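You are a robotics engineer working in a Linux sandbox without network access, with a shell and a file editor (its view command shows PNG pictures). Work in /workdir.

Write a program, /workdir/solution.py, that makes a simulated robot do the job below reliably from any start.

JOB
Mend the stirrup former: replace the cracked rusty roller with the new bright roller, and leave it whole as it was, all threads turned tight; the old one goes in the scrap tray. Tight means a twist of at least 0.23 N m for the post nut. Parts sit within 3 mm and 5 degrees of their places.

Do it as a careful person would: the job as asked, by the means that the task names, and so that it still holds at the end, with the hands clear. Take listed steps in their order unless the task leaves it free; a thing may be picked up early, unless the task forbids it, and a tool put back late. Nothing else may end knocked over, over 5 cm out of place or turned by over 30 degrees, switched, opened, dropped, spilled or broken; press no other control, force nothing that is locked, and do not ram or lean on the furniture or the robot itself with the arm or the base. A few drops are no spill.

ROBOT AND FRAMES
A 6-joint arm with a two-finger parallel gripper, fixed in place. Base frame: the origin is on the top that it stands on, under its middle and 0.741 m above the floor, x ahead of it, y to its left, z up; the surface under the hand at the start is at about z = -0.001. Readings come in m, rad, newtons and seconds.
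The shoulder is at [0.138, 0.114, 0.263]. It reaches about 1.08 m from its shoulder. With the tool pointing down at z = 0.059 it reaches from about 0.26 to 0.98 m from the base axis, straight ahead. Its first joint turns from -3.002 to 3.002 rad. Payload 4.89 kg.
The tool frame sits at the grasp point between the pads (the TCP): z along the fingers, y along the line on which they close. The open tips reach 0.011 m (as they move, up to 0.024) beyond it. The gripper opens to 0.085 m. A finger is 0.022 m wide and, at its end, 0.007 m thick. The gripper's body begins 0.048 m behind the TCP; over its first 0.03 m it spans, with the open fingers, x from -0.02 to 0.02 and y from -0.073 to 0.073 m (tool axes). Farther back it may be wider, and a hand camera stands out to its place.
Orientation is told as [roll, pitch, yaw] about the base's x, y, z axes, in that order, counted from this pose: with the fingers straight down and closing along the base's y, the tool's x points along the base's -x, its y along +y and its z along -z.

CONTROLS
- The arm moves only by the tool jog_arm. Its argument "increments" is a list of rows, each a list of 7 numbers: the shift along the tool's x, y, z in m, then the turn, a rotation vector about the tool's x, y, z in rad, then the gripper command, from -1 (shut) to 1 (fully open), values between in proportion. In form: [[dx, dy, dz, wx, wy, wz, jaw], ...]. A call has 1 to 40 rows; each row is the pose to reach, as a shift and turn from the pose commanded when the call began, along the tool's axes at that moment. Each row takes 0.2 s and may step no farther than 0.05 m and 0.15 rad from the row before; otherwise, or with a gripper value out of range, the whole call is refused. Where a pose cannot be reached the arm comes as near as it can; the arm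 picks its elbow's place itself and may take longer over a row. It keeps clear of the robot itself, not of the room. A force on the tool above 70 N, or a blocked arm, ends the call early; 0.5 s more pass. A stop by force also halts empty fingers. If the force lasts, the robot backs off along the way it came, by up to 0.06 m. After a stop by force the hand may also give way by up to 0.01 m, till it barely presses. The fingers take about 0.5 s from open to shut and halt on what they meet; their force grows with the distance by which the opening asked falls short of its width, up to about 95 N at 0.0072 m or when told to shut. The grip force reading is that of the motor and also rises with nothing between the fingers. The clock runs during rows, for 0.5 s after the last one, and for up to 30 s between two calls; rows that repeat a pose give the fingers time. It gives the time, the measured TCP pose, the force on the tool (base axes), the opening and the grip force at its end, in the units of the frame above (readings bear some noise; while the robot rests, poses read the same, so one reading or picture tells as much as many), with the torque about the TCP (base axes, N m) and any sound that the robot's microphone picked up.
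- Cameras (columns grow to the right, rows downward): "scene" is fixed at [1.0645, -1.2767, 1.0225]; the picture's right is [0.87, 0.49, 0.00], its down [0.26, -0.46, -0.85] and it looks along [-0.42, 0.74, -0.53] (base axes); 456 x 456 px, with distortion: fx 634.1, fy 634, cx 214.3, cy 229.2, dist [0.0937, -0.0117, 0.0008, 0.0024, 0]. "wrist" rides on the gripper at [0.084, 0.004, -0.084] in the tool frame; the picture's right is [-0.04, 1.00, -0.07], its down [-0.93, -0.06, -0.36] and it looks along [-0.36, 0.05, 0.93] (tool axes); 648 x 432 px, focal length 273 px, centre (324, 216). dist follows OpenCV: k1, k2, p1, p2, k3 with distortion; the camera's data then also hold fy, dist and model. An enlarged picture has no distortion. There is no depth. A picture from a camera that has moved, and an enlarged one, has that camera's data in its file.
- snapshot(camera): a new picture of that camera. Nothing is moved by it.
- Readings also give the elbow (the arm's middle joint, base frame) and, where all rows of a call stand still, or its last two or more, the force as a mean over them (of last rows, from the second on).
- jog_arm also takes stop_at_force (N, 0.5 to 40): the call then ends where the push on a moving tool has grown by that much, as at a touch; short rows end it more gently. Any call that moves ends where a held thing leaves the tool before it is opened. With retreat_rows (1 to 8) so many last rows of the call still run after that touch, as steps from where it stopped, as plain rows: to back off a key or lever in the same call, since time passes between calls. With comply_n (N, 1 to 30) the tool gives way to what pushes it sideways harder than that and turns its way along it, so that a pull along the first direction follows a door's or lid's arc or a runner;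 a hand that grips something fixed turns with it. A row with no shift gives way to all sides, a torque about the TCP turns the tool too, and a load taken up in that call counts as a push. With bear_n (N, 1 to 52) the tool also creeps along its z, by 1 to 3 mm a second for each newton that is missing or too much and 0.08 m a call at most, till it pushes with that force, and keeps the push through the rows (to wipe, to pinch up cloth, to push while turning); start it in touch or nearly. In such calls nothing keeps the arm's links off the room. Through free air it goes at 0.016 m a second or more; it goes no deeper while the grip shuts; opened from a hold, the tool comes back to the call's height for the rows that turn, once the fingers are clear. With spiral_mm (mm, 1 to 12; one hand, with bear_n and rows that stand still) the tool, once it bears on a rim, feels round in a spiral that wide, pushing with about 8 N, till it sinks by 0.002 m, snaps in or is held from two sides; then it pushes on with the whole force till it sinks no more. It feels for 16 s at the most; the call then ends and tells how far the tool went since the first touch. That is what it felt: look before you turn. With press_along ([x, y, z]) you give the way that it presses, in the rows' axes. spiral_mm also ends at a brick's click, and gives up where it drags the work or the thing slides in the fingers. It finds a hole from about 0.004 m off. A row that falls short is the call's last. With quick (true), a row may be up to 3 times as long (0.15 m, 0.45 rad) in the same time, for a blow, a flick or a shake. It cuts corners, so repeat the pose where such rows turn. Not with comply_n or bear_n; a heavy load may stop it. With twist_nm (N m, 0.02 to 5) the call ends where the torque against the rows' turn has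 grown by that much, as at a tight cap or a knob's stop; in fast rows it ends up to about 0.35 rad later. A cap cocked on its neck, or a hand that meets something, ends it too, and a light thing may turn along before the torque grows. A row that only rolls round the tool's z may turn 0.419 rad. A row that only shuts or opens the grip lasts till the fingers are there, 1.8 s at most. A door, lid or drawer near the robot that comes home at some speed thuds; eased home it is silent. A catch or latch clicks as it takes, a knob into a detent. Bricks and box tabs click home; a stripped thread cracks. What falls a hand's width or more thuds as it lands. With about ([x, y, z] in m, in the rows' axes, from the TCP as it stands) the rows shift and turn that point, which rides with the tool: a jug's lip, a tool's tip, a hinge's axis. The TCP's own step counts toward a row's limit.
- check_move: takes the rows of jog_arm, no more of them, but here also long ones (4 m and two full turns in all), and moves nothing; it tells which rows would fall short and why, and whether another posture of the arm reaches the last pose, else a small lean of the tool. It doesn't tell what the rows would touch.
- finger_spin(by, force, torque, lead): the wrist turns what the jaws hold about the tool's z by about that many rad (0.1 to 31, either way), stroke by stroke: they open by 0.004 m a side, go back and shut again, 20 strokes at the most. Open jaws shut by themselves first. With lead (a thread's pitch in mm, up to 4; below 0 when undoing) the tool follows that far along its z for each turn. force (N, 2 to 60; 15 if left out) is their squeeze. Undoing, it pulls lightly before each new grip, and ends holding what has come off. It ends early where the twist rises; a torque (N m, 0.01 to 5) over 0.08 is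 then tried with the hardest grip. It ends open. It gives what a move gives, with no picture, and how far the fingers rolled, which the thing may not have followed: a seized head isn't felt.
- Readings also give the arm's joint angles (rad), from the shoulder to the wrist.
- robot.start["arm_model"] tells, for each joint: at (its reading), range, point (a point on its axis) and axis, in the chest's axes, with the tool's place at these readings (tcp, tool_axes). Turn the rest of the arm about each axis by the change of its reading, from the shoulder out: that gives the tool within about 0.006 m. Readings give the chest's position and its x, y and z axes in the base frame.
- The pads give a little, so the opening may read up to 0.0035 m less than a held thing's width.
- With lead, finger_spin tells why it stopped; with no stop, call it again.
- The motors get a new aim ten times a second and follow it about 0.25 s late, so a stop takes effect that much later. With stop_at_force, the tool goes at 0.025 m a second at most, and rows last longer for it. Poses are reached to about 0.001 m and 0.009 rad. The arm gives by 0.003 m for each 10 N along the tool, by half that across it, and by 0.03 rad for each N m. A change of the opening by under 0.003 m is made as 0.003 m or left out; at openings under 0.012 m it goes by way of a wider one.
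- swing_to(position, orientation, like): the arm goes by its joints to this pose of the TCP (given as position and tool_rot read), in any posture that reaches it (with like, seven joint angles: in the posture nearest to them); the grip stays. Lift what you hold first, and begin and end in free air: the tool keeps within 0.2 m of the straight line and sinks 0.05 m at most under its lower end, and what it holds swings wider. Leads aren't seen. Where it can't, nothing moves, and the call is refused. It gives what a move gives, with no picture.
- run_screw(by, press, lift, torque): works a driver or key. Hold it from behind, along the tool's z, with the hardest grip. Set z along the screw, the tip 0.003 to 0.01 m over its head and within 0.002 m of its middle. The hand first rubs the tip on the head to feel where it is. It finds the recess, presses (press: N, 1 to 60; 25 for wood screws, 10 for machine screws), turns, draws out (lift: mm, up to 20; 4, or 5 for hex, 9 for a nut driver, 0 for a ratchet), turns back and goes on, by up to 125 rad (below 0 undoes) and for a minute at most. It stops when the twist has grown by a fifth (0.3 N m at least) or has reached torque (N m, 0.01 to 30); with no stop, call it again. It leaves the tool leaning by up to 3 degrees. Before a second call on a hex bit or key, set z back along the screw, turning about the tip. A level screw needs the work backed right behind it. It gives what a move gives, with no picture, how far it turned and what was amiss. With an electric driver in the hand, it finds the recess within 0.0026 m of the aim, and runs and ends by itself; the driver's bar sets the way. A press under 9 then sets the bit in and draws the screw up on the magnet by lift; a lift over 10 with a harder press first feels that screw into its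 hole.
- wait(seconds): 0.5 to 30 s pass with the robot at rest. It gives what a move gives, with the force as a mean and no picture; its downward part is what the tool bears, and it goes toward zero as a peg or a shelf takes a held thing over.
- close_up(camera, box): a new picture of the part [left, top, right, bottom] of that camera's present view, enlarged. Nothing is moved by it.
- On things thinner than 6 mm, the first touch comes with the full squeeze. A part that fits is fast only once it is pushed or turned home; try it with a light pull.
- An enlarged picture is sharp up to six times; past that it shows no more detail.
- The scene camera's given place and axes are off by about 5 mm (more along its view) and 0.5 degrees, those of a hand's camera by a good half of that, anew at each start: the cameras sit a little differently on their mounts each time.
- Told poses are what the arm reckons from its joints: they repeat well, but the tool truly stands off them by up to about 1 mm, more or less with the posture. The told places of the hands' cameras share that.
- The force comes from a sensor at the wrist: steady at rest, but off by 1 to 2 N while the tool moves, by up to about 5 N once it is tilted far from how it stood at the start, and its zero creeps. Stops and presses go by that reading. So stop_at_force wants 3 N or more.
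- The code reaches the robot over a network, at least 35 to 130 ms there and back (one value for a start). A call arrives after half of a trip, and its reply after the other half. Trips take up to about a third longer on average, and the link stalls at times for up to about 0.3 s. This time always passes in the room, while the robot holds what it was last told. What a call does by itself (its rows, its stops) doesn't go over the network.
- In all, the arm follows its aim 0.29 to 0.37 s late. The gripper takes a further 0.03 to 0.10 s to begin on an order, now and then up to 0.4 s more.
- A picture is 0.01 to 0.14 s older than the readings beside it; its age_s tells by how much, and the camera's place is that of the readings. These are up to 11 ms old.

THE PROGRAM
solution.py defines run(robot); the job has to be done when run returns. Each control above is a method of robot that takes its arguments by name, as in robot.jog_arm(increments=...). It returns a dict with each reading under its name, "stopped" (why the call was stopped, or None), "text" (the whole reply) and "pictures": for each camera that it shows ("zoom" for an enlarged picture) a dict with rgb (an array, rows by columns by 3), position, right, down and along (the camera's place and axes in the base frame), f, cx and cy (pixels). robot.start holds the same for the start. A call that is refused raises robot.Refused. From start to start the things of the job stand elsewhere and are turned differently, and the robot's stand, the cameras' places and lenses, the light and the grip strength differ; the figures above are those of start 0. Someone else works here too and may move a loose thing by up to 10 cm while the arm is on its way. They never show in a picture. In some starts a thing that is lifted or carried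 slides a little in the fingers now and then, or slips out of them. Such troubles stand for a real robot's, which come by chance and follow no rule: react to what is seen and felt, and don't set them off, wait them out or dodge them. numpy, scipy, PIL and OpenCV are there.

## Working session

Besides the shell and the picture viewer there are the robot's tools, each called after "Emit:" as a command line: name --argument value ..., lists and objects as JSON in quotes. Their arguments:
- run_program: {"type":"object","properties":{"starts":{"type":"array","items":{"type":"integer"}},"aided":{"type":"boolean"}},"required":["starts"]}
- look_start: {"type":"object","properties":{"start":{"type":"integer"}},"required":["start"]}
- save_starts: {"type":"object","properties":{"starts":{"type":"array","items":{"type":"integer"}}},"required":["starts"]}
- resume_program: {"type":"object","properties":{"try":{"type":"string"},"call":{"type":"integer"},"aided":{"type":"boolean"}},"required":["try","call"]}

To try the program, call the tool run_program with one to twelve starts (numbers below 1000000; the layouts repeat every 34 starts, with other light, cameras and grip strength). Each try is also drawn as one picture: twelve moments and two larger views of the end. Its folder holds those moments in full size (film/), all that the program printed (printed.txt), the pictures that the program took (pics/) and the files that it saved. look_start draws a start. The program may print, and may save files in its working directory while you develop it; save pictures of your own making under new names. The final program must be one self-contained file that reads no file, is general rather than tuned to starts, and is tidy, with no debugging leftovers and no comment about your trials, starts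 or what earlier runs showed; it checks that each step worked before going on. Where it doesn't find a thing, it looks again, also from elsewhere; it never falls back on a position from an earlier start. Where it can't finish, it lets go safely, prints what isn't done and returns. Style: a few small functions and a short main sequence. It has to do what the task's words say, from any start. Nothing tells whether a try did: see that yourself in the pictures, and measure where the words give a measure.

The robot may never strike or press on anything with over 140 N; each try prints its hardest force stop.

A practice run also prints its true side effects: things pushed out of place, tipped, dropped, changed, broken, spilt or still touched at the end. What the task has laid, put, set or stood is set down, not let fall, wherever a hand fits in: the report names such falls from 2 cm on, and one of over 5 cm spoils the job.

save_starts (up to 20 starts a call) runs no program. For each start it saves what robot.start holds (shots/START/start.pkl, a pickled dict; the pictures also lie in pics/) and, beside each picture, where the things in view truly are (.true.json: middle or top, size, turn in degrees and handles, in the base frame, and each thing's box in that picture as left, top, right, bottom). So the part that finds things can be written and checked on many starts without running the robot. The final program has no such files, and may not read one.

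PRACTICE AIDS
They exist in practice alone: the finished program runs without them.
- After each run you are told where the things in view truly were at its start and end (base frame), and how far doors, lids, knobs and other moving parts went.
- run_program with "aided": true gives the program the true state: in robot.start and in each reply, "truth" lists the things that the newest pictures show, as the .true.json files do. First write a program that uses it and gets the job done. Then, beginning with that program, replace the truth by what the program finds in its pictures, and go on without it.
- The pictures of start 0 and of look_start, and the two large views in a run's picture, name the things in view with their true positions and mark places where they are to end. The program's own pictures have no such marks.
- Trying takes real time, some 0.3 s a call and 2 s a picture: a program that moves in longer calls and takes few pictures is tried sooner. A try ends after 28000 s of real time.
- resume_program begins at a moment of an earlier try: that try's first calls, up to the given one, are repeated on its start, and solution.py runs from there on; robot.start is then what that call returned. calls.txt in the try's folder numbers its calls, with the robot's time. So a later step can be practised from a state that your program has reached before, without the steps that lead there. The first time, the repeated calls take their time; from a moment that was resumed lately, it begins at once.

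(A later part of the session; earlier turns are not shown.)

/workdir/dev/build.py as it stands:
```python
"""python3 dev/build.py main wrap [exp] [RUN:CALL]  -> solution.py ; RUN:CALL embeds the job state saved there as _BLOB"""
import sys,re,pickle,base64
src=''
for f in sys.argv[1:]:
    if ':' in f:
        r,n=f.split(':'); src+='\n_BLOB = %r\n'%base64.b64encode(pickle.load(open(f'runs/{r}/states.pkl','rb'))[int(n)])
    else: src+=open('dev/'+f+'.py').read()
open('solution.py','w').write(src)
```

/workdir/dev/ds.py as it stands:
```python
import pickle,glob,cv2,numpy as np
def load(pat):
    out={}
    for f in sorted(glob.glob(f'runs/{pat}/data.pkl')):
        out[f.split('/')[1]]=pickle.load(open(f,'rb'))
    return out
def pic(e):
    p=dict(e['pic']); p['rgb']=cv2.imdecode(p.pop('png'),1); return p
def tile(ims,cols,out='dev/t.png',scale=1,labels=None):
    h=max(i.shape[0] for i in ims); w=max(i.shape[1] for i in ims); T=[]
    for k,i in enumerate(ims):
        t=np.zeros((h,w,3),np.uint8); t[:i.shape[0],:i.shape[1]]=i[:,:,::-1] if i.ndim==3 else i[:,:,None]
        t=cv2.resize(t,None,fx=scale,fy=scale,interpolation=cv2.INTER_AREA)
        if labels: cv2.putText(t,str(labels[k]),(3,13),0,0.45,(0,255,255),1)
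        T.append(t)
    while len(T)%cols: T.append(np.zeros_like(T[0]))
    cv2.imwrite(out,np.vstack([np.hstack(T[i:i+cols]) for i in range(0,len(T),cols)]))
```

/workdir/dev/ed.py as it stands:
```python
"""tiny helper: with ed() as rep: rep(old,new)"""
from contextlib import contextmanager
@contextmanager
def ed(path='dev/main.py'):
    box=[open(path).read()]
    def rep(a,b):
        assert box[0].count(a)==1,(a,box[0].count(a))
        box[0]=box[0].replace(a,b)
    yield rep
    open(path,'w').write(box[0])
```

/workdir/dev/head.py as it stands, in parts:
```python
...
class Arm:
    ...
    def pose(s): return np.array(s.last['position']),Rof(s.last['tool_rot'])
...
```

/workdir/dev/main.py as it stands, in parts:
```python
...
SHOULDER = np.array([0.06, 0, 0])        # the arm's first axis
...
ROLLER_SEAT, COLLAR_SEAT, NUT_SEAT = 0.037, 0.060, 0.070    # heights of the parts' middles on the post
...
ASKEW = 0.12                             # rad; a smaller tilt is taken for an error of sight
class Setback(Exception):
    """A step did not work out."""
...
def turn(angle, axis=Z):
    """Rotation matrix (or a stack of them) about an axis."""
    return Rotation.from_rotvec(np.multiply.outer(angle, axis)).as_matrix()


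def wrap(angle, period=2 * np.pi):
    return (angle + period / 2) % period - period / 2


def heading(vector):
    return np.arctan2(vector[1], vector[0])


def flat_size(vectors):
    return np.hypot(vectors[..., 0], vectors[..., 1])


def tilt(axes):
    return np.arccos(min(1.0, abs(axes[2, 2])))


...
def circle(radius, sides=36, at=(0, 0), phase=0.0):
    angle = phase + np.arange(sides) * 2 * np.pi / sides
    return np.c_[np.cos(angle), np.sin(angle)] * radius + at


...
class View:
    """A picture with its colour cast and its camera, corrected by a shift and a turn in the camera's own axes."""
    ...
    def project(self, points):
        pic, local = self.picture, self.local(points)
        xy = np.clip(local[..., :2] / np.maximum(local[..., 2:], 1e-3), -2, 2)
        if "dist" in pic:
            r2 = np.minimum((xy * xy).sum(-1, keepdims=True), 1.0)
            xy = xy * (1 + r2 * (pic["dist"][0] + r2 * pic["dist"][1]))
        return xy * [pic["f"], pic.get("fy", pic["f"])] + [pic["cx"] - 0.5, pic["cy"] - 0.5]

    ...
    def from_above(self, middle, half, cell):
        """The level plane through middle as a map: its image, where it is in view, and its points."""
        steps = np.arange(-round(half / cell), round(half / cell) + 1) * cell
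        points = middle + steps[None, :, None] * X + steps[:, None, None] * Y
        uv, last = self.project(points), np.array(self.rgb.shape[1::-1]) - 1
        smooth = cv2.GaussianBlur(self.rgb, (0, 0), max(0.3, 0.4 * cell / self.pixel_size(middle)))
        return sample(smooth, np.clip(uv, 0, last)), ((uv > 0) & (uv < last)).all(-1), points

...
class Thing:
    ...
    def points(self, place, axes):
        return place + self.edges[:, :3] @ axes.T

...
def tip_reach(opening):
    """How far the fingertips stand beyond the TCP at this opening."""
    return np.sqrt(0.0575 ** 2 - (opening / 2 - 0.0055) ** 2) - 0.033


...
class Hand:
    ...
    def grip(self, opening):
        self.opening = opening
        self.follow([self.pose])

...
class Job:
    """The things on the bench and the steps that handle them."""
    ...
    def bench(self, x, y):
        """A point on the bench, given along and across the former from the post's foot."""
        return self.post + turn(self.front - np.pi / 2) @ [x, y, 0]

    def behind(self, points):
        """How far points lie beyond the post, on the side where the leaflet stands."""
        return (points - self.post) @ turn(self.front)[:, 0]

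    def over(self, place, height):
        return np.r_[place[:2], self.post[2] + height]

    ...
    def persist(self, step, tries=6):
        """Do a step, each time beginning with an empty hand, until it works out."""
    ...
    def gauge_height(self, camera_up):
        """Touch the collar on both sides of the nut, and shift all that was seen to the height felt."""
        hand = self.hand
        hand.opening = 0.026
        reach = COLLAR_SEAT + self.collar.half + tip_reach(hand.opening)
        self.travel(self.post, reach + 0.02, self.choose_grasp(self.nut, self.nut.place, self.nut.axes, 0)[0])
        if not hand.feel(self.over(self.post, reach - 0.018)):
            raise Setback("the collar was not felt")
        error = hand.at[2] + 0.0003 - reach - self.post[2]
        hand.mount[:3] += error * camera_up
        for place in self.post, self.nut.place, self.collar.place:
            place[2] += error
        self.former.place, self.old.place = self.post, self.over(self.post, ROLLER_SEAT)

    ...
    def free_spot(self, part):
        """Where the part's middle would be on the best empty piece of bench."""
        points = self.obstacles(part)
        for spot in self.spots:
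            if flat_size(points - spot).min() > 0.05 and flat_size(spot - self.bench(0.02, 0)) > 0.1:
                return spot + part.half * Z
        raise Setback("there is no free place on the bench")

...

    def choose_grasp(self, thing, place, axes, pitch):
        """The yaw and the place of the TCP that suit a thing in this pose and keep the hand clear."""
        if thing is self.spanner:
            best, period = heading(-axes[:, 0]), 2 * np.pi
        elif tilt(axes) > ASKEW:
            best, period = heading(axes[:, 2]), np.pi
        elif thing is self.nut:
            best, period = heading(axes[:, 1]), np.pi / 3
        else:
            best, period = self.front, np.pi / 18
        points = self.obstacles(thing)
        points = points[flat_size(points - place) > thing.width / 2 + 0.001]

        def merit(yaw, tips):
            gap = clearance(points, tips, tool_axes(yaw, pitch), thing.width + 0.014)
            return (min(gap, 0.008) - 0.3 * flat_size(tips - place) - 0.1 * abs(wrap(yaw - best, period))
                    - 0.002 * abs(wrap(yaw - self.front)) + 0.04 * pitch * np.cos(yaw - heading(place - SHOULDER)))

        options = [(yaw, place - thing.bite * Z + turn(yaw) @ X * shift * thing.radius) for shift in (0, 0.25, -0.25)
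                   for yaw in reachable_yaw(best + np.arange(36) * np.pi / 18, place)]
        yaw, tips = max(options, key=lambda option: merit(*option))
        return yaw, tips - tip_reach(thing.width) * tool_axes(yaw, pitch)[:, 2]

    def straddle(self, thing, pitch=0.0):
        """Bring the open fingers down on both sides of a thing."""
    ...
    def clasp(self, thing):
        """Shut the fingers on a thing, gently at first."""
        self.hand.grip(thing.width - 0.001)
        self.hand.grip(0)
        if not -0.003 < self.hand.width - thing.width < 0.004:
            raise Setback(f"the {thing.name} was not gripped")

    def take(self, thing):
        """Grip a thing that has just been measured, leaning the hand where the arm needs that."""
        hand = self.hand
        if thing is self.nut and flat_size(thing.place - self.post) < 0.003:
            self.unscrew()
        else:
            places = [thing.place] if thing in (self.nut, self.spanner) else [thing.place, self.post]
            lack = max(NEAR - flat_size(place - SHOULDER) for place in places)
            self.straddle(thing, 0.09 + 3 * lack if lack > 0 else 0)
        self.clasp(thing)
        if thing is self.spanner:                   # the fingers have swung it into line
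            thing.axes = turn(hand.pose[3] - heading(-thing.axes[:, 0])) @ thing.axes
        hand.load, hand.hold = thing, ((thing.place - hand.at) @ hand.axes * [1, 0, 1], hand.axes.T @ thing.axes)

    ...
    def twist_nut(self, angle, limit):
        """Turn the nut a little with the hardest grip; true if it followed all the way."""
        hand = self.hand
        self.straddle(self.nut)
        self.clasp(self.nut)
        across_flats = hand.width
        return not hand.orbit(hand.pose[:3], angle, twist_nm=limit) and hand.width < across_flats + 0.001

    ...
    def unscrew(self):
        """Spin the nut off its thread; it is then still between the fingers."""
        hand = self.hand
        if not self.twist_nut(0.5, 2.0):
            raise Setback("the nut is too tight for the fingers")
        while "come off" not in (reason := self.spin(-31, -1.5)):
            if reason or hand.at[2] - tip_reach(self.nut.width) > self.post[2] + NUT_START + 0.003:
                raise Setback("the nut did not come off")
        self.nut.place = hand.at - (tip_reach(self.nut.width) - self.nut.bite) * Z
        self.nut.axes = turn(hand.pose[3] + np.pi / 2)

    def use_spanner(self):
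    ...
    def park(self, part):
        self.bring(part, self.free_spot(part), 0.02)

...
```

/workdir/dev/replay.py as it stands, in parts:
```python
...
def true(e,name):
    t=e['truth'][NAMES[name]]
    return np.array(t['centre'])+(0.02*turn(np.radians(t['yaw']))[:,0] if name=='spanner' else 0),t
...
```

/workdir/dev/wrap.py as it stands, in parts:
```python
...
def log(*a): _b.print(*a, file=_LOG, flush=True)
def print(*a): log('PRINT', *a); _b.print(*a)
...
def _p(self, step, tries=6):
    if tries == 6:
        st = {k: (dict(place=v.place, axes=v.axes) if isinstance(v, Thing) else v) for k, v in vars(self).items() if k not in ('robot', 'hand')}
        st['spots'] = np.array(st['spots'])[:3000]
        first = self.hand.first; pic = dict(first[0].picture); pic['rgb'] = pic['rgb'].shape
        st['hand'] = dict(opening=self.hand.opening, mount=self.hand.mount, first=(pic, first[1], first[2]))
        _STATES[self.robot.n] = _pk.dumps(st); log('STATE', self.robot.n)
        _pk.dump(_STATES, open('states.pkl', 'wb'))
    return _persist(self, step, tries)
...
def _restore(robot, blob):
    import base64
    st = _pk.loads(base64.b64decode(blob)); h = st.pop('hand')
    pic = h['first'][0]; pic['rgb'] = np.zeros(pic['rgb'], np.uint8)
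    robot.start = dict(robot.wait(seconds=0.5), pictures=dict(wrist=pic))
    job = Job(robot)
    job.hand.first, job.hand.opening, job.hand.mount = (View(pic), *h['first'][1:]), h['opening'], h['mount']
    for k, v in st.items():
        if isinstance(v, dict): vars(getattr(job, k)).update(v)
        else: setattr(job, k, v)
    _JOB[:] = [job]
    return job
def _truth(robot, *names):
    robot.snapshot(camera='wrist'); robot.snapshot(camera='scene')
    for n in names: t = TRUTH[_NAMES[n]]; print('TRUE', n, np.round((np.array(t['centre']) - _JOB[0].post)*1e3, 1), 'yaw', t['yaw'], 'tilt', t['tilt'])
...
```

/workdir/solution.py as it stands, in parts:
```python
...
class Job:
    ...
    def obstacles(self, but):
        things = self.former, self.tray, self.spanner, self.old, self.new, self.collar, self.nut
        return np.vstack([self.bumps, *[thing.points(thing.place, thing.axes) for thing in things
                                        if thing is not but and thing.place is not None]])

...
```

```bash
cd /workdir && cat > dev/spots.py <<'EOF'
import sys,json; sys.path.insert(0,'dev')
from ds import *
from main import *
ims=[];lab=[]
for s in range(34):
    st=pickle.load(open(f'shots/{s}/start.pkl','rb'))
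    T={t['name']:t for c in('scene','wrist') for t in json.load(open(f'shots/{s}/pics/000_{c}.true.json'))['things']}
    class R: start=st
    j=Job(R); c=T['brass collar']; j.post=np.array(c['centre'])-0.06*Z; j.front=np.radians(c['yaw'])+np.pi/2
    j.former.place,j.former.axes=j.post,turn(np.radians(c['yaw']))
    for th,n in((j.tray,'scrap tray'),(j.new,'bright roller')):
        if n in T: th.place,th.axes=np.array(T[n]['centre']),turn(np.radians(T[n]['yaw']))
    v=View(st['pictures']['scene']); _,_,points=v.from_above(j.bench(0.05,-0.15),0.25,0.004)
    usable=(j.behind(points)<0)&(np.abs(flat_size(points-SHOULDER)-0.6)<0.19)
    j.spots=points[usable][np.argsort(flat_size(points-j.post)[usable])]
    im=v.rgb.copy(); out=[]
    for p in j.nut,j.collar:
        p.place=j.free_spot(p); out.append((turn(np.pi/2-j.front)@(p.place-j.post))[:2].round(2).tolist())
        cv2.polylines(im,[v.project(p.place+np.c_[circle(0.02),np.zeros(36)]).astype(np.int32)],True,(0,255,0),1)
    print(s,out,end='; ')
    m=v.project(j.bench(0.1,-0.1)).astype(int); m=np.clip(m,140,456-140)
    ims.append(im[m[1]-140:m[1]+140,m[0]-140:m[0]+140]);lab.append(s)
tile(ims,7,labels=lab,scale=0.75)
EOF
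python3 dev/spots.py
```

```text
0 [[0.18, -0.01], [0.24, -0.16]]; 1 [[0.09, -0.12], [0.15, -0.12]]; 2 [[0.1, -0.13], [0.16, -0.13]]; 3 [[-0.01, -0.12], [0.05, -0.13]]; 4 [[0.18, -0.0], [0.17, -0.07]]; 5 [[0.0, -0.12], [-0.06, -0.13]]; 6 [[0.17, -0.0], [0.18, -0.07]]; 7 [[0.13, -0.12], [0.19, -0.12]]; 8 [[0.18, -0.01], [0.17, -0.16]]; 9 [[-0.01, -0.13], [-0.13, -0.04]]; 10 [[0.18, -0.01], [0.18, -0.07]]; 11 [[-0.0, -0.13], [0.06, -0.13]]; 12 [[0.11, -0.13], [0.12, -0.18]]; 13 [[0.1, -0.13], [0.18, -0.0]]; 14 [[0.06, -0.13], [-0.14, -0.04]]; 15 [[0.18, -0.0], [0.19, -0.06]]; 16 [[0.18, -0.0], [0.18, -0.07]]; 17 [[0.08, -0.13], [0.14, -0.12]]; 18 [[0.13, -0.17], [0.21, -0.09]]; 19 [[0.15, -0.13], [0.22, -0.0]]; 20 [[0.14, -0.13], [0.2, -0.1]]; 21 [[0.17, -0.08], [0.18, -0.14]]; 22 [[0.03, -0.13], [0.09, -0.13]]; 23 [[-0.01, -0.12], [-0.14, -0.04]]; 24 [[0.07, -0.13], [0.13, -0.12]]; 25 [[0.1, -0.13], [0.18, -0.01]]; 26 [[0.12, -0.12], [0.18, -0.0]]; 27 [[0.18, -0.01], [0.13, -0.13]]; 28 [[-0.02, -0.12], [-0.14, -0.04]]; 29 [[0.18, -0.01], [0.1, -0.2]]; 30 [[0.09, -0.13], [0.15, -0.11]]; 31 [[0.09, -0.19], [0.17, -0.14]]; 32 [[-0.01, -0.13], [0.05, -0.13]]; 33 [[0.17, -0.02], [0.11, -0.2]]; 
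```

View /workdir/dev/t.png

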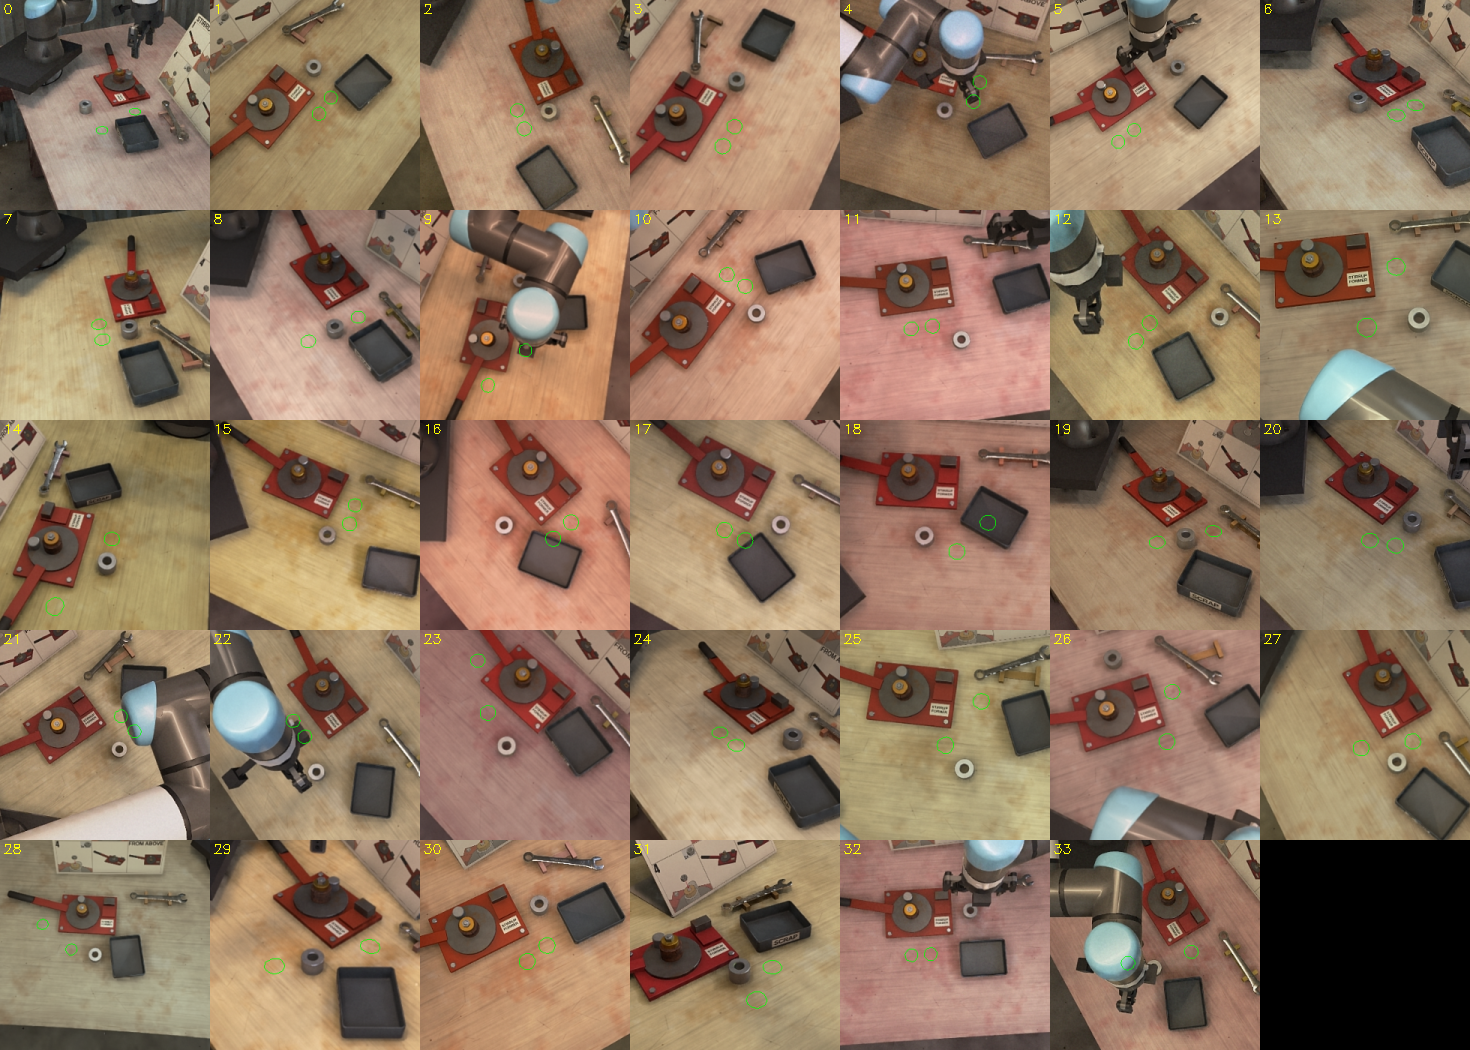

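```bash
cd /workdir && for s in 16 17 18; do grep -c "scrap tray" shots/$s/pics/000_*.true.json | tr '\n' ' '; echo; done; cat > /tmp/e4.py <<'EOF'
import sys; sys.path.insert(0,'dev')
from ed import ed
with ed() as rep:
    rep('''        points = self.obstacles(part)
        for spot in self.spots:
            if flat_size(points - spot).min() > 0.05 and flat_size(spot - self.bench(0.02, 0)) > 0.1:''',
'''        outlines, middles = self.obstacles(part), np.array([self.bench(0.02, 0), self.tray.place])
        for spot in self.spots:
            if flat_size(outlines - spot).min() > 0.05 and flat_size(middles - spot).min() > 0.1:''')
    rep('(self.behind(points) < 0) &','(self.behind(points) < -0.03) &')
EOF
python3 /tmp/e4.py && python3 dev/build.py main wrap && python3 -c "import ast;ast.parse(open('solution.py').read())" && echo ok
```

```text
shots/16/pics/000_scene.true.json:0 shots/16/pics/000_wrist.true.json:0 
shots/17/pics/000_scene.true.json:0 shots/17/pics/000_wrist.true.json:0 
shots/18/pics/000_scene.true.json:1 shots/18/pics/000_wrist.true.json:1 
ok
```

Emit:
run_program --starts '[28,6,14,9,21,31,33,29]' --aided true

```text
start 28: the program ran to its end; ended at 441 s after 175 calls; force stops 0; side effects: none; picture: runs/027_start28/film.png
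truly, at the start (base frame, m): bright roller middle [0.078, 0.674, 0.007], turned 117.0 degrees; brass collar middle [0.229, 0.605, 0.051], turned -135.0 degrees; post nut middle [0.229, 0.605, 0.061], turned -135.0 degrees; cracked rusty roller middle [0.229, 0.605, 0.029], turned -135.0 degrees; mend tray top [0.003, 0.594, -0.005], turned 144.0 degrees; leaflet middle [0.362, 0.352, 0.124], turned -132.0 degrees
truly, at the end (base frame, m): bright roller middle [0.078, 0.674, 0.007], turned 117.0 degrees; brass collar middle [0.229, 0.605, 0.051], turned -135.0 degrees; post nut middle [0.229, 0.605, 0.07], turned -59.0 degrees; cracked rusty roller middle [0.229, 0.605, 0.029], turned -135.0 degrees; mend tray top [0.003, 0.594, -0.005], turned 144.0 degrees; stirrup former lever middle [0.31, 0.653, 0.01], turned to 0.0 degrees (shut 0.0, open 100.0); leaflet middle [0.362, 0.352, 0.124], turned -132.0 degrees; scrap tray middle [0.003, 0.594, 0.009], turned 144.0 degrees; combination spanner middle [0.087, 0.35, 0.01], turned -135.0 degrees
truly, parts that move: stirrup former lever turns from 0 (shut) to 100 (open) degrees: 0 at the start, 0 to 0 on the way, 0 at the end
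Setback: the nut was not gripped.
Setback: the nut is too tight for the fingers.
Setback: the nut is too tight for the fingers.
Setback: the nut is too tight for the fingers.
Setback: the nut is too tight for the fingers.
Setback: the nut is too tight for the fingers.
Gave up (the nut is too tight for the fingers). Not done: take off the nut; take off the collar; put the old roller in the tray; fit the new roller; fit the collar; screw the nut on tight; see the spanner back on its rest.

start 6: the program ran to its end; ended at 432 s after 155 calls; force stops 0; side effects: none; picture: runs/027_start6/film.png
truly, at the start (base frame, m): bright roller middle [0.276, -0.348, 0.008], turned 40.0 degrees; brass collar middle [0.314, -0.204, 0.052], turned -52.0 degrees; post nut middle [0.314, -0.204, 0.062], turned -52.0 degrees; cracked rusty roller middle [0.314, -0.204, 0.029], turned -52.0 degrees; mend tray top [0.472, -0.495, -0.004], turned -65.0 degrees; scrap tray middle [0.472, -0.495, 0.009], turned -65.0 degrees; combination spanner middle [0.567, -0.377, 0.011], turned -42.0 degrees; stirrup former lever middle [0.276, -0.118, 0.011], turned to 0.0 degrees (shut 0.0, open 100.0); leaflet middle [0.593, -0.086, 0.125], turned -67.0 degrees
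truly, at the end (base frame, m): bright roller middle [0.276, -0.348, 0.008], turned 40.0 degrees; brass collar middle [0.314, -0.204, 0.052], turned -52.0 degrees; post nut middle [0.314, -0.204, 0.071], turned -119.0 degrees; cracked rusty roller middle [0.314, -0.204, 0.029], turned -52.0 degrees; mend tray top [0.472, -0.495, -0.004], turned -65.0 degrees; stirrup former lever middle [0.276, -0.118, 0.011], turned to 0.0 degrees (shut 0.0, open 100.0); leaflet middle [0.593, -0.086, 0.125], turned -67.0 degrees; combination spanner middle [0.567, -0.377, 0.011], turned -42.0 degrees
truly, parts that move: stirrup former lever turns from 0 (shut) to 100 (open) degrees: 0 at the start, 0 to 0 on the way, 0 at the end
Setback: the nut was not gripped.
Setback: the nut was not gripped.
Setback: the nut is too tight for the fingers.
Setback: the nut is too tight for the fingers.
Setback: the nut is too tight for the fingers.
Setback: the nut is too tight for the fingers.
Gave up (the nut is too tight for the fingers). Not done: take off the nut; take off the collar; put the old roller in the tray; fit the new roller; fit the collar; screw the nut on tight; see the spanner back on its rest.

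start 14: the program ran to its end; ended at 459 s after 196 calls; force stops 0; side effects: none; picture: runs/027_start14/film.png
truly, at the start (base frame, m): bright roller middle [0.146, 0.611, 0.012], turned 1.0 degrees; brass collar middle [0.287, 0.596, 0.056], turned -91.0 degrees; post nut middle [0.287, 0.596, 0.066], turned -91.0 degrees; cracked rusty roller middle [0.287, 0.596, 0.034], turned -91.0 degrees; mend tray top [0.235, 0.381, 0.0], turned -150.0 degrees
truly, at the end (base frame, m): bright roller middle [0.146, 0.611, 0.012], turned 1.0 degrees; brass collar middle [0.287, 0.596, 0.056], turned -91.0 degrees; post nut middle [0.24, 0.695, 0.0], turned 79.0 degrees; cracked rusty roller middle [0.287, 0.596, 0.034], turned -91.0 degrees; mend tray top [0.235, 0.381, 0.0], turned -150.0 degrees; stirrup former lever middle [0.31, 0.687, 0.015], turned to -0.0 degrees (shut 0.0, open 100.0); scrap tray middle [0.235, 0.381, 0.014], turned -150.0 degrees
truly, parts that move: stirrup former lever turns from 0 (shut) to 100 (open) degrees: 0 at the start, 0 to 0 on the way, -0 at the end
Setback: the nut was not gripped.
Setback: the fingers did not get down beside the nut.
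Setback: the fingers did not get down beside the nut.
Setback: the fingers did not get down beside the nut.
Setback: the fingers did not get down beside the nut.
Setback: the fingers did not get down beside the nut.
Gave up (the fingers did not get down beside the nut). Not done: take off the nut; take off the collar; put the old roller in the tray; fit the new roller; fit the collar; screw the nut on tight; see the spanner back on its rest.

start 9: the program ran to its end; ended at 715 s after 252 calls; force stops 0; side effects: none; picture: runs/027_start9/film.png
truly, at the start (base frame, m): bright roller middle [0.414, -0.041, 0.015], turned 159.0 degrees; brass collar middle [0.623, -0.081, 0.059], turned -176.0 degrees; post nut middle [0.623, -0.081, 0.069], turned -176.0 degrees; cracked rusty roller middle [0.623, -0.081, 0.037], turned -176.0 degrees; mend tray top [0.475, 0.127, 0.003], turned 107.0 degrees; scrap tray middle [0.475, 0.127, 0.017], turned 107.0 degrees; stirrup former lever middle [0.716, -0.098, 0.018], turned to 0.0 degrees (shut 0.0, open 100.0)
truly, at the end (base frame, m): bright roller middle [0.624, -0.081, 0.037], turned 160.0 degrees; brass collar middle [0.623, -0.082, 0.059], turned -168.0 degrees; post nut middle [0.623, -0.081, 0.069], turned -7.0 degrees; cracked rusty roller middle [0.474, 0.125, 0.019], turned -177.0 degrees; mend tray top [0.475, 0.127, 0.003], turned 107.0 degrees; stirrup former lever middle [0.716, -0.098, 0.018], turned to 0.0 degrees (shut 0.0, open 100.0); scrap tray middle [0.475, 0.127, 0.017], turned 107.0 degrees; combination spanner middle [0.349, -0.179, 0.018], turned -176.0 degrees
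truly, parts that move: stirrup former lever turns from 0 (shut) to 100 (open) degrees: 0 at the start, 0 to 0 on the way, 0 at the end
The former is mended.

start 21: the program ran to its end; ended at 797 s after 284 calls; force stops 0; side effects: none; picture: runs/027_start21/film.png
truly, at the start (base frame, m): bright roller middle [0.363, -0.257, 0.007], turned 168.0 degrees; brass collar middle [0.401, -0.067, 0.051], turned -45.0 degrees; post nut middle [0.401, -0.067, 0.061], turned -45.0 degrees; cracked rusty roller middle [0.401, -0.067, 0.028], turned -45.0 degrees; mend tray top [0.58, -0.302, -0.005], turned -84.0 degrees; scrap tray middle [0.58, -0.302, 0.008], turned -84.0 degrees
truly, at the end (base frame, m): bright roller middle [0.401, -0.067, 0.028], turned 168.0 degrees; brass collar middle [0.4, -0.067, 0.051], turned 97.0 degrees; post nut middle [0.401, -0.067, 0.061], turned -68.0 degrees; cracked rusty roller middle [0.581, -0.301, 0.011], turned -45.0 degrees; mend tray top [0.58, -0.302, -0.005], turned -84.0 degrees; stirrup former lever middle [0.353, 0.014, 0.01], turned to 0.0 degrees (shut 0.0, open 100.0); leaflet middle [0.615, 0.14, 0.123], turned -41.0 degrees; combination spanner middle [0.654, -0.178, 0.009], turned -33.0 degrees; scrap tray middle [0.58, -0.302, 0.008], turned -84.0 degrees
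truly, parts that move: stirrup former lever turns from 0 (shut) to 100 (open) degrees: 0 at the start, 0 to 0 on the way, 0 at the end
Setback: the bright roller was not gripped.
The former is mended.

start 31: the program ran to its end; ended at 426 s after 162 calls; force stops 0; side effects: none; picture: runs/027_start31/film.png
truly, at the start (base frame, m): bright roller middle [0.46, -0.176, 0.009], turned 108.0 degrees; brass collar middle [0.466, -0.022, 0.053], turned -42.0 degrees; post nut middle [0.466, -0.022, 0.063], turned -42.0 degrees; cracked rusty roller middle [0.466, -0.022, 0.031], turned -42.0 degrees; mend tray top [0.62, -0.218, -0.003], turned -51.0 degrees; scrap tray middle [0.62, -0.218, 0.011], turned -51.0 degrees; combination spanner middle [0.729, -0.148, 0.012], turned -41.0 degrees
truly, at the end (base frame, m): bright roller middle [0.46, -0.176, 0.009], turned 108.0 degrees; brass collar middle [0.466, -0.022, 0.053], turned -42.0 degrees; post nut middle [0.466, -0.022, 0.072], turned 36.0 degrees; cracked rusty roller middle [0.466, -0.022, 0.031], turned -42.0 degrees; mend tray top [0.62, -0.218, -0.003], turned -51.0 degrees; stirrup former lever middle [0.413, 0.055, 0.012], turned to 0.0 degrees (shut 0.0, open 100.0); scrap tray middle [0.62, -0.218, 0.011], turned -51.0 degrees; combination spanner middle [0.729, -0.148, 0.012], turned -41.0 degrees; leaflet middle [0.836, 0.03, 0.126], turned -26.0 degrees
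truly, parts that move: stirrup former lever turns from 0 (shut) to 100 (open) degrees: 0 at the start, 0 to 0 on the way, 0 at the end
Setback: the nut was not gripped.
Setback: the nut is too tight for the fingers.
Setback: the nut is too tight for the fingers.
Setback: the nut is too tight for the fingers.
Setback: the nut is too tight for the fingers.
Setback: the nut is too tight for the fingers.
Gave up (the nut is too tight for the fingers). Not done: take off the nut; take off the collar; put the old roller in the tray; fit the new roller; fit the collar; screw the nut on tight; see the spanner back on its rest.

start 33: the program ran to its end; ended at 390 s after 147 calls; force stops 0; side effects: none; picture: runs/027_start33/film.png
truly, at the start (base frame, m): bright roller middle [0.282, -0.394, 0.009], turned 40.0 degrees; brass collar middle [0.292, -0.176, 0.053], turned -50.0 degrees; post nut middle [0.292, -0.176, 0.063], turned -50.0 degrees; cracked rusty roller middle [0.292, -0.176, 0.03], turned -50.0 degrees; mend tray top [0.385, -0.481, -0.003], turned 104.0 degrees; scrap tray middle [0.385, -0.481, 0.01], turned 104.0 degrees; combination spanner middle [0.533, -0.34, 0.012], turned -50.0 degrees
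truly, at the end (base frame, m): bright roller middle [0.282, -0.394, 0.009], turned 40.0 degrees; brass collar middle [0.292, -0.176, 0.053], turned -50.0 degrees; post nut middle [0.292, -0.176, 0.072], turned -4.0 degrees; cracked rusty roller middle [0.292, -0.176, 0.03], turned -50.0 degrees; mend tray top [0.385, -0.481, -0.003], turned 104.0 degrees; stirrup former lever middle [0.252, -0.091, 0.012], turned to 0.0 degrees (shut 0.0, open 100.0); leaflet middle [0.578, -0.001, 0.125], turned -47.0 degrees; combination spanner middle [0.533, -0.34, 0.012], turned -50.0 degrees
truly, parts that move: stirrup former lever turns from 0 (shut) to 100 (open) degrees: 0 at the start, 0 to 0 on the way, 0 at the end
Setback: the nut slipped out of the fingers.
Setback: the nut is too tight for the fingers.
Setback: the nut is too tight for the fingers.
Setback: the nut is too tight for the fingers.
Setback: the nut is too tight for the fingers.
Setback: the nut is too tight for the fingers.
Gave up (the nut is too tight for the fingers). Not done: take off the nut; take off the collar; put the old roller in the tray; fit the new roller; fit the collar; screw the nut on tight; see the spanner back on its rest.

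start 29: the program ran to its end; ended at 396 s after 146 calls; force stops 0; side effects: none; picture: runs/027_start29/film.png
truly, at the start (base frame, m): bright roller middle [0.381, -0.305, 0.016], turned 115.0 degrees; brass collar middle [0.37, -0.111, 0.06], turned -41.0 degrees; post nut middle [0.37, -0.111, 0.07], turned -41.0 degrees; cracked rusty roller middle [0.37, -0.111, 0.037], turned -41.0 degrees; mend tray top [0.498, -0.383, 0.004], turned -80.0 degrees; scrap tray middle [0.498, -0.383, 0.017], turned -80.0 degrees; combination spanner middle [0.633, -0.237, 0.019], turned -41.0 degrees
truly, at the end (base frame, m): bright roller middle [0.381, -0.305, 0.016], turned 115.0 degrees; brass collar middle [0.37, -0.111, 0.06], turned -41.0 degrees; post nut middle [0.37, -0.111, 0.079], turned 16.0 degrees; cracked rusty roller middle [0.37, -0.111, 0.037], turned -41.0 degrees; mend tray top [0.498, -0.383, 0.004], turned -80.0 degrees; stirrup former lever middle [0.317, -0.034, 0.019], turned to 0.0 degrees (shut 0.0, open 100.0); leaflet middle [0.544, 0.098, 0.133], turned -56.0 degrees; combination spanner middle [0.633, -0.237, 0.019], turned -41.0 degrees; scrap tray middle [0.498, -0.383, 0.017], turned -80.0 degrees
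truly, parts that move: stirrup former lever turns from 0 (shut) to 100 (open) degrees: 0 at the start, 0 to 0 on the way, 0 at the end
Setback: the nut was not gripped.
Setback: the nut is too tight for the fingers.
Setback: the nut is too tight for the fingers.
Setback: the nut is too tight for the fingers.
Setback: the nut is too tight for the fingers.
Setback: the nut is too tight for the fingers.
Gave up (the nut is too tight for the fingers). Not done: take off the nut; take off the collar; put the old roller in the tray; fit the new roller; fit the collar; screw the nut on tight; see the spanner back on its rest.
```

```bash
cd /workdir && cat > dev/f.sh <<'EOF'
#!/bin/bash
# dev/f.sh RUN PATTERN before after [nth]
n=$(grep -nE "$2" runs/$1/log.txt | sed -n "${5:-1}p" | cut -d: -f1); sed -n "$((n-$3)),$((n+$4))p" runs/$1/log.txt | grep -vE "close_up|GLIMPSE" | sed -E 's/ T \[[^]]*\]//; s/rows \[[^]]*, ([^],]*)\]/j\1/; s/; the commanded pose.*//' | cut -c1-${W:-230}
EOF
chmod +x dev/f.sh; dev/f.sh 027_start28 Setback 6 24; echo; dev/f.sh 027_start33 Setback 6 1; echo; dev/f.sh 027_start21 Setback 8 1
```

```text
     | strokes: 5
105 finger_spin -31 25 0.4 -1.5 -> t 321.7 p [0.2304, 0.6046, 0.0975] r [-0.005, 0.007, -2.634] F [-0.1, -0.2, -0.3] w 0.0168 g 66.4 it has come off its thread and is still held
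     | fingers rolled: -9.425
     | strokes: 4
106 jog_arm 1 j-0.6235 -> t 323.6 p [0.2303, 0.6047, 0.0975] r [-0.005, 0.007, -2.634] F [-0.5, 1.0, 0.0] w 0.0163 g 1.8 
107 jog_arm 1 j-1.0 -> t 324.7 p [0.2303, 0.6044, 0.0981] r [-0.011, 0.007, -2.633] F [-0.9, -0.1, 3.4] w 0.0 g 57.4 
PRINT Setback: the nut was not gripped.
108 jog_arm 1 j-0.6706 -> t 326.7 p [0.2302, 0.6047, 0.0983] r [-0.011, 0.007, -2.633] F [-0.2, 0.7, 3.3] w 0.0136 g 0.1 
> park nut
109 jog_arm 3 j-0.6706 -> t 328.0 p [0.2306, 0.6034, 0.1833] r [-0.011, 0.007, -2.633] F [-0.3, 0.3, 0.1] w 0.0141 g 0.0 
110 jog_arm 35 j-0.6706 -> t 335.7 p [0.2964, 0.6694, 0.183] r [0.0, 0.004, -0.798] F [-0.6, -0.3, -0.3] w 0.0141 g 0.2 
112 jog_arm 3 j-0.6706 -> t 337.5 p [0.2296, 0.6058, 0.1835] r [0.002, 0.003, -0.794] F [-0.2, 0.3, 0.0] w 0.0141 g 0.1 
113 jog_arm 2 j-0.6706 -> t 338.8 p [0.2295, 0.6062, 0.1132] r [-0.002, 0.003, -0.794] F [-0.1, 0.4, 0.3] w 0.0141 g 0.0 
  EXAMINE nut low True score 0.46 err [0.1  0.01 0.54] tilt 0.0 (true 0)
> unscrew
> twist_nut 0.5
> straddle nut
115 jog_arm 3 j-0.2706 -> t 340.4 p [0.2287, 0.6057, 0.1134] r [0.0, 0.003, -0.519] F [0.3, 0.2, 0.0] w 0.0307 g 0.1 
116 jog_arm 1 j-0.2706 5 -> t 341.3 p [0.2296, 0.605, 0.1085] r [0.0, 0.003, -0.52] F [0.0, 0.7, 0.5] w 0.0307 g 0.1 
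117 jog_arm 8 j-0.2706 5 -> t 343.7 p [0.2291, 0.6049, 0.0933] r [0.0, 0.003, -0.52] F [0.1, 0.1, 0.6] w 0.0307 g 0.1 
118 jog_arm 1 j-0.6235 -> t 344.8 p [0.229, 0.6047, 0.0935] r [0.0, 0.003, -0.52] F [-0.4, -0.5, 0.6] w 0.0168 g 6.1 
119 jog_arm 1 j-1.0 -> t 346.5 p [0.229, 0.6047, 0.0935] r [-0.002, 0.003, -0.52] F [0.0, 0.2, 0.5] w 0.0168 g 57.8 
120 jog_arm 20 j-1.0 2.0 -> t 352.1 p [0.2283, 0.6045, 0.0932] r [-0.004, 0.004, -0.042] F [-1.3, -2.8, 0.7] w 0.0195 g 66.9 
  TWIST (0.5, 2.0) False 0.0195
PRINT Setback: the nut is too tight for the fingers.
121 jog_arm 1 j-0.2118 -> t 353.2 p [0.2292, 0.6053, 0.0932] r [0.003, -0.004, -0.023] F [-0.5, 0.3, 0.1] w 0.0339 g 0.0 
> park nut
122 jog_arm 4 j-0.2118 -> t 354.7 p [0.229, 0.6048, 0.1838] r [0.003, -0.004, -0.023] F [0.0, 0.3, -0.6] w 0.0339 g 0.0 

     | fingers rolled: -6.283
     | strokes: 3
77 jog_arm 1 j-0.6235 -> t 285.7 p [0.2924, -0.1767, 0.0979] r [-0.003, 0.009, 1.478] F [-0.2, -0.2, -0.8] w 0.0169 g 2.8 
78 jog_arm 1 j-1.0 -> t 287.3 p [0.2923, -0.1767, 0.0979] r [-0.003, 0.007, 1.478] F [-0.2, 0.2, 0.2] w 0.0169 g 33.0 
> put [ 0.37 -0.34 -0.  ]
79 jog_arm 2 j-1.0 -> t 288.4 p [0.2925, -0.176, 0.1155] r [-0.003, 0.009, 1.478] F [0.4, 1.2, 0.1] w 0.0 g 30.5 stopped in row 2: the held thing left the tool
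PRINT Setback: the nut slipped out of the fingers.
80 jog_arm 1 j-0.6706 -> t 289.5 p [0.2925, -0.1759, 0.1157] r [-0.003, 0.009, 1.478] F [0.3, 0.9, 0.6] w 0.014 g 0.0 

  EXAMINE bright roller low True score 0.59 err [-0.13 -0.23 -0.05] tilt 0.3 (true 0)
> straddle bright roller
169 jog_arm 1 j0.4118 -> t 425.4 p [0.3626, -0.2582, 0.1124] r [0.0, 0.003, 0.778] F [0.0, -0.3, 0.6] w 0.0603 g 0.1 
170 jog_arm 12 j0.4118 5 -> t 428.6 p [0.3624, -0.2575, 0.0541] r [0.0, 0.003, 0.778] F [0.3, -0.1, 0.6] w 0.0603 g 0.1 
171 jog_arm 15 j0.4118 5 -> t 432.4 p [0.3636, -0.2574, 0.0257] r [0.0, 0.003, 0.778] F [0.5, 0.0, 0.1] w 0.0603 g 0.2 
172 jog_arm 1 j0.0588 -> t 433.5 p [0.3634, -0.2574, 0.0257] r [0.0, 0.003, 0.778] F [0.4, -0.1, 0.4] w 0.0453 g 0.1 
173 jog_arm 1 j-1.0 -> t 434.7 p [0.3635, -0.2574, 0.0257] r [0.0, 0.003, 0.778] F [0.3, -0.4, 0.2] w 0.0 g 48.5 
PRINT Setback: the bright roller was not gripped.
174 jog_arm 1 j-0.6706 -> t 435.8 p [0.3635, -0.2574, 0.0256] r [0.0, 0.003, 0.778] F [0.2, 0.1, 0.5] w 0.0141 g 0.1 
```

```bash
cd /workdir && dev/f.sh 027_start14 Setback 5 1; echo; dev/f.sh 027_start14 Setback 12 1 2; grep -E "EXAMINE nut" runs/027_start14/log.txt | tail -8
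```

```text
102 finger_spin -31 25 0.4 -1.5 -> t 313.8 p [0.2871, 0.5957, 0.103] r [0.004, 0.009, -2.726] F [-0.4, -0.3, -0.5] w 0.0168 g 76.6 it has come off its thread and is still held
     | fingers rolled: -9.425
     | strokes: 4
103 jog_arm 1 j-0.6235 -> t 315.4 p [0.2872, 0.5958, 0.103] r [0.004, 0.009, -2.726] F [-0.4, -0.5, -0.3] w 0.0161 g 0.1 
104 jog_arm 1 j-1.0 -> t 317.2 p [0.2875, 0.596, 0.1035] r [0.002, 0.009, -2.724] F [-0.5, -1.0, 0.8] w 0.0 g 65.6 
PRINT Setback: the nut was not gripped.
105 jog_arm 1 j-0.6706 -> t 318.4 p [0.2865, 0.5958, 0.1034] r [0.002, 0.009, -2.724] F [0.3, -0.6, 0.0] w 0.0145 g 1.0 

150 jog_arm 3 j-0.6706 -> t 381.3 p [0.2435, 0.7868, 0.3062] r [-0.007, -0.003, -0.007] F [-0.5, -1.2, -0.8] w 0.014 g 0.0 
151 jog_arm 3 j-0.6706 -> t 382.6 p [0.2435, 0.7868, 0.1884] r [-0.007, 0.005, -0.017] F [0.1, 0.1, -0.5] w 0.014 g 0.2 
153 jog_arm 3 j-0.6706 -> t 384.4 p [0.2409, 0.6955, 0.1891] r [-0.004, 0.005, -0.018] F [0.3, 0.1, -0.4] w 0.014 g 0.0 
154 jog_arm 2 j-0.6706 -> t 385.6 p [0.2411, 0.6959, 0.1192] r [-0.007, 0.005, -0.017] F [-0.5, -0.1, 0.7] w 0.014 g 0.1 
  EXAMINE nut low True score 0.57 err [ 2.2  -0.12 -0.9 ] tilt 2.5 (true 0)
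> straddle nut
156 jog_arm 10 j-0.2706 -> t 388.6 p [0.2414, 0.6965, 0.119] r [0.002, -0.002, -1.239] F [-1.3, 0.2, -0.6] w 0.0308 g 0.1 
157 jog_arm 17 j-0.2706 5 -> t 392.8 p [0.2411, 0.6966, 0.0378] r [0.0, -0.002, -1.239] F [0.4, 0.0, 0.8] w 0.0308 g 0.0 
158 jog_arm 9 j-0.2706 5 -> t 394.6 p [0.2412, 0.6965, 0.0317] r [0.0, -0.002, -1.239] F [0.1, 0.0, 0.7] w 0.0308 g 0.0 stopped in row 6: the force on the tool changed by as much as was asked
PRINT Setback: the fingers did not get down beside the nut.
> park nut
  EXAMINE nut high False score 0.09 err [   3.05   -2.99 -226.52] tilt 62.1 (true 1)
  EXAMINE nut high False score 0.07 err [91.29 11.08 62.28] tilt 71.8 (true 0)
  EXAMINE nut high True score 0.72 err [ 2.66 -0.25 -0.58] tilt 6.8 (true 0)
  EXAMINE nut low True score 0.57 err [ 2.2  -0.12 -0.9 ] tilt 2.5 (true 0)
  EXAMINE nut low True score 0.59 err [ 2.07 -0.02 -0.14] tilt 2.1 (true 0)
  EXAMINE nut low True score 0.55 err [ 2.44 -0.36 -1.09] tilt 3.2 (true 0)
  EXAMINE nut low True score 0.60 err [1.97 0.05 0.93] tilt 1.4 (true 0)
  EXAMINE nut low True score 0.58 err [ 2.08 -0.2  -0.36] tilt 2.4 (true 0)
```

```bash
cd /workdir && cat > /tmp/e5.py <<'EOF'
import sys; sys.path.insert(0,'dev')
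from ed import ed
with ed() as rep:
    rep('''        """Shut the fingers on a thing, gently at first."""
        self.hand.grip(thing.width - 0.001)
''','''        """Shut the fingers on a thing; open ones touch it gently first."""
        if self.hand.opening > 0:
            self.hand.grip(thing.width - 0.001)
''')
    rep('''        hand = self.hand
        if not self.twist_nut(0.5, 2.0):
            raise Setback("the nut is too tight for the fingers")''','''        hand = self.hand
        if self.nut.place[2] > self.post[2] + NUT_SEAT + 0.004:
            self.straddle(self.nut)
        elif not self.twist_nut(0.5, 2.0):
            raise Setback("the nut is too tight for the fingers")''')
    rep('''            return (min(gap, 0.008) - 0.3 * flat_size(tips - place) - 0.1 * abs(wrap(yaw - best, period))
''','''            return (min(4 * gap - 0.009, gap, 0.008) - 0.3 * flat_size(tips - place) - 0.05 * wrap(yaw - best, period) ** 2
''')
    rep('''        if thing is self.spanner:                   # the fingers have swung it into line
            thing.axes = turn(hand.pose[3] - heading(-thing.axes[:, 0])) @ thing.axes
''','''        best, period = self.fitting_yaw(thing, thing.axes)
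        thing.axes = turn(wrap(hand.pose[3] - best, period)) @ thing.axes      # the fingers swing it into line
''')
    rep('''    def choose_grasp(self, thing, place, axes, pitch):
        """The yaw and the place of the TCP that suit a thing in this pose and keep the hand clear."""
        if thing is self.spanner:
            best, period = heading(-axes[:, 0]), 2 * np.pi
        elif tilt(axes) > ASKEW:
            best, period = heading(axes[:, 2]), np.pi
        elif thing is self.nut:
            best, period = heading(axes[:, 1]), np.pi / 3
        else:
            best, period = self.front, np.pi / 18
        points = self.obstacles(thing)
''','''    def fitting_yaw(self, thing, axes):
        """A yaw at which the fingers fit on a thing, and the angle after which that repeats."""
        if thing is self.spanner:
            return heading(-axes[:, 0]), 2 * np.pi
        if tilt(axes) > ASKEW:
            return heading(axes[:, 2]), np.pi
        return (heading(axes[:, 1]), np.pi / 3) if thing is self.nut else (self.front, np.pi / 18)

    def choose_grasp(self, thing, place, axes, pitch):
        """The yaw and the place of the TCP that suit a thing in this pose and keep the hand clear."""
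        best, period = self.fitting_yaw(thing, axes)
        points = self.obstacles(thing)
''')
    rep('''        self.nut.place = hand.at - (tip_reach(self.nut.width) - self.nut.bite) * Z
        self.nut.axes = turn(hand.pose[3] + np.pi / 2)
''','''        self.nut.place, self.nut.axes = hand.at - (tip_reach(self.nut.width) - self.nut.bite) * Z, np.eye(3)
''')
with ed('dev/wrap.py') as rep:
    rep("mount=self.hand.mount, first=","mount=self.hand.mount, cast=self.hand.cast, first=")
    rep("    for k, v in st.items():\n","    job.hand.cast = h.get('cast', 0.0)\n    for k, v in st.items():\n")
EOF
python3 /tmp/e5.py; grep STATE runs/027_start28/log.txt runs/027_start14/log.txt runs/027_start33/log.txt | awk '{printf "%s ", $0} END{print ""}' | sed 's/runs\/027_//g; s/\/log.txt:STATE//g'; cat > dev/expC.py <<'EOF'

def _run(robot):
    job = _restore(robot, _BLOB)
    job.hand.opening = job.hand.width
    job.nut.place = job.over(job.post, 0.083)
    job.persist(lambda: job.park(job.nut))
    _truth(robot, 'nut')
EOF
```

```text
start28 0 start28 5 start28 18 start28 77 start28 90 start28 172 start14 0 start14 5 start14 18 start14 74 start14 87 start14 194 start33 0 start33 5 start33 18 start33 48 start33 61 start33 144 
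```

```bash
cd /workdir && python3 dev/build.py main wrap expC 027_start28:90 && echo ok
```

```text
ok
```

Emit:
resume_program --try "027_start28" --call 108 --aided true

```text
start 28: the program crashed; ended at 480 s after 66 calls; force stops 0; side effects: none; picture: runs/028_start28/film.png
truly, at the start (base frame, m): bright roller middle [0.078, 0.674, 0.007], turned 117.0 degrees; brass collar middle [0.229, 0.605, 0.051], turned -135.0 degrees; post nut middle [0.229, 0.605, 0.061], turned -135.0 degrees; cracked rusty roller middle [0.229, 0.605, 0.029], turned -135.0 degrees; mend tray top [0.003, 0.594, -0.005], turned 144.0 degrees; leaflet middle [0.362, 0.352, 0.124], turned -132.0 degrees
truly, at the end (base frame, m): bright roller middle [0.078, 0.674, 0.007], turned 117.0 degrees; brass collar middle [0.229, 0.605, 0.051], turned -135.0 degrees; post nut middle [0.229, 0.605, 0.07], turned -61.0 degrees; cracked rusty roller middle [0.229, 0.605, 0.029], turned -135.0 degrees; mend tray top [0.003, 0.594, -0.005], turned 144.0 degrees; stirrup former lever middle [0.31, 0.653, 0.01], turned to 0.0 degrees (shut 0.0, open 100.0); scrap tray middle [0.003, 0.594, 0.009], turned 144.0 degrees; leaflet middle [0.362, 0.352, 0.124], turned -132.0 degrees; combination spanner middle [0.087, 0.35, 0.01], turned -135.0 degrees
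truly, parts that move: stirrup former lever turns from 0 (shut) to 100 (open) degrees: 0 at the start, 0 to 0 on the way, 0 at the end
Setback: the nut did not come off.
Setback: the nut did not come off.
Setback: the nut did not come off.
Setback: the nut did not come off.
Setback: the nut did not come off.
Setback: the nut did not come off.
Traceback (most recent call last):
  File "solution.py", line 971, in run
    try: _run(_Spy(robot))
         ~~~~^^^^^^^^^^^^^
  File "solution.py", line 978, in _run
    job.persist(lambda: job.park(job.nut))
    ~~~~~~~~~~~^^^^^^^^^^^^^^^^^^^^^^^^^^^
  File "solution.py", line 929, in _p
    return _persist(self, step, tries)
  File "solution.py", line 498, in persist
    return step()
  File "solution.py", line 978, in <lambda>
    job.persist(lambda: job.park(job.nut))
                        ~~~~~~~~^^^^^^^^^
  File "solution.py", line 907, in g
    try: r = f(self, *a, **k)
             ~^^^^^^^^^^^^^^^
  File "solution.py", line 820, in park
    self.bring(part, self.free_spot(part), 0.02)
    ~~~~~~~~~~^^^^^^^^^^^^^^^^^^^^^^^^^^^^^^^^^^
  File "solution.py", line 731, in bring
    self.take(thing)
    ~~~~~~~~~^^^^^^^
  File "solution.py", line 672, in take
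    self.unscrew()
    ~~~~~~~~~~~~^^
  File "solution.py", line 907, in g
    try: r = f(self, *a, **k)
             ~^^^^^^^^^^^^^^^
  File "solution.py", line 762, in unscrew
    raise Setback("the nut did not come off")
<run_path>.Setback: the nut did not come off
```

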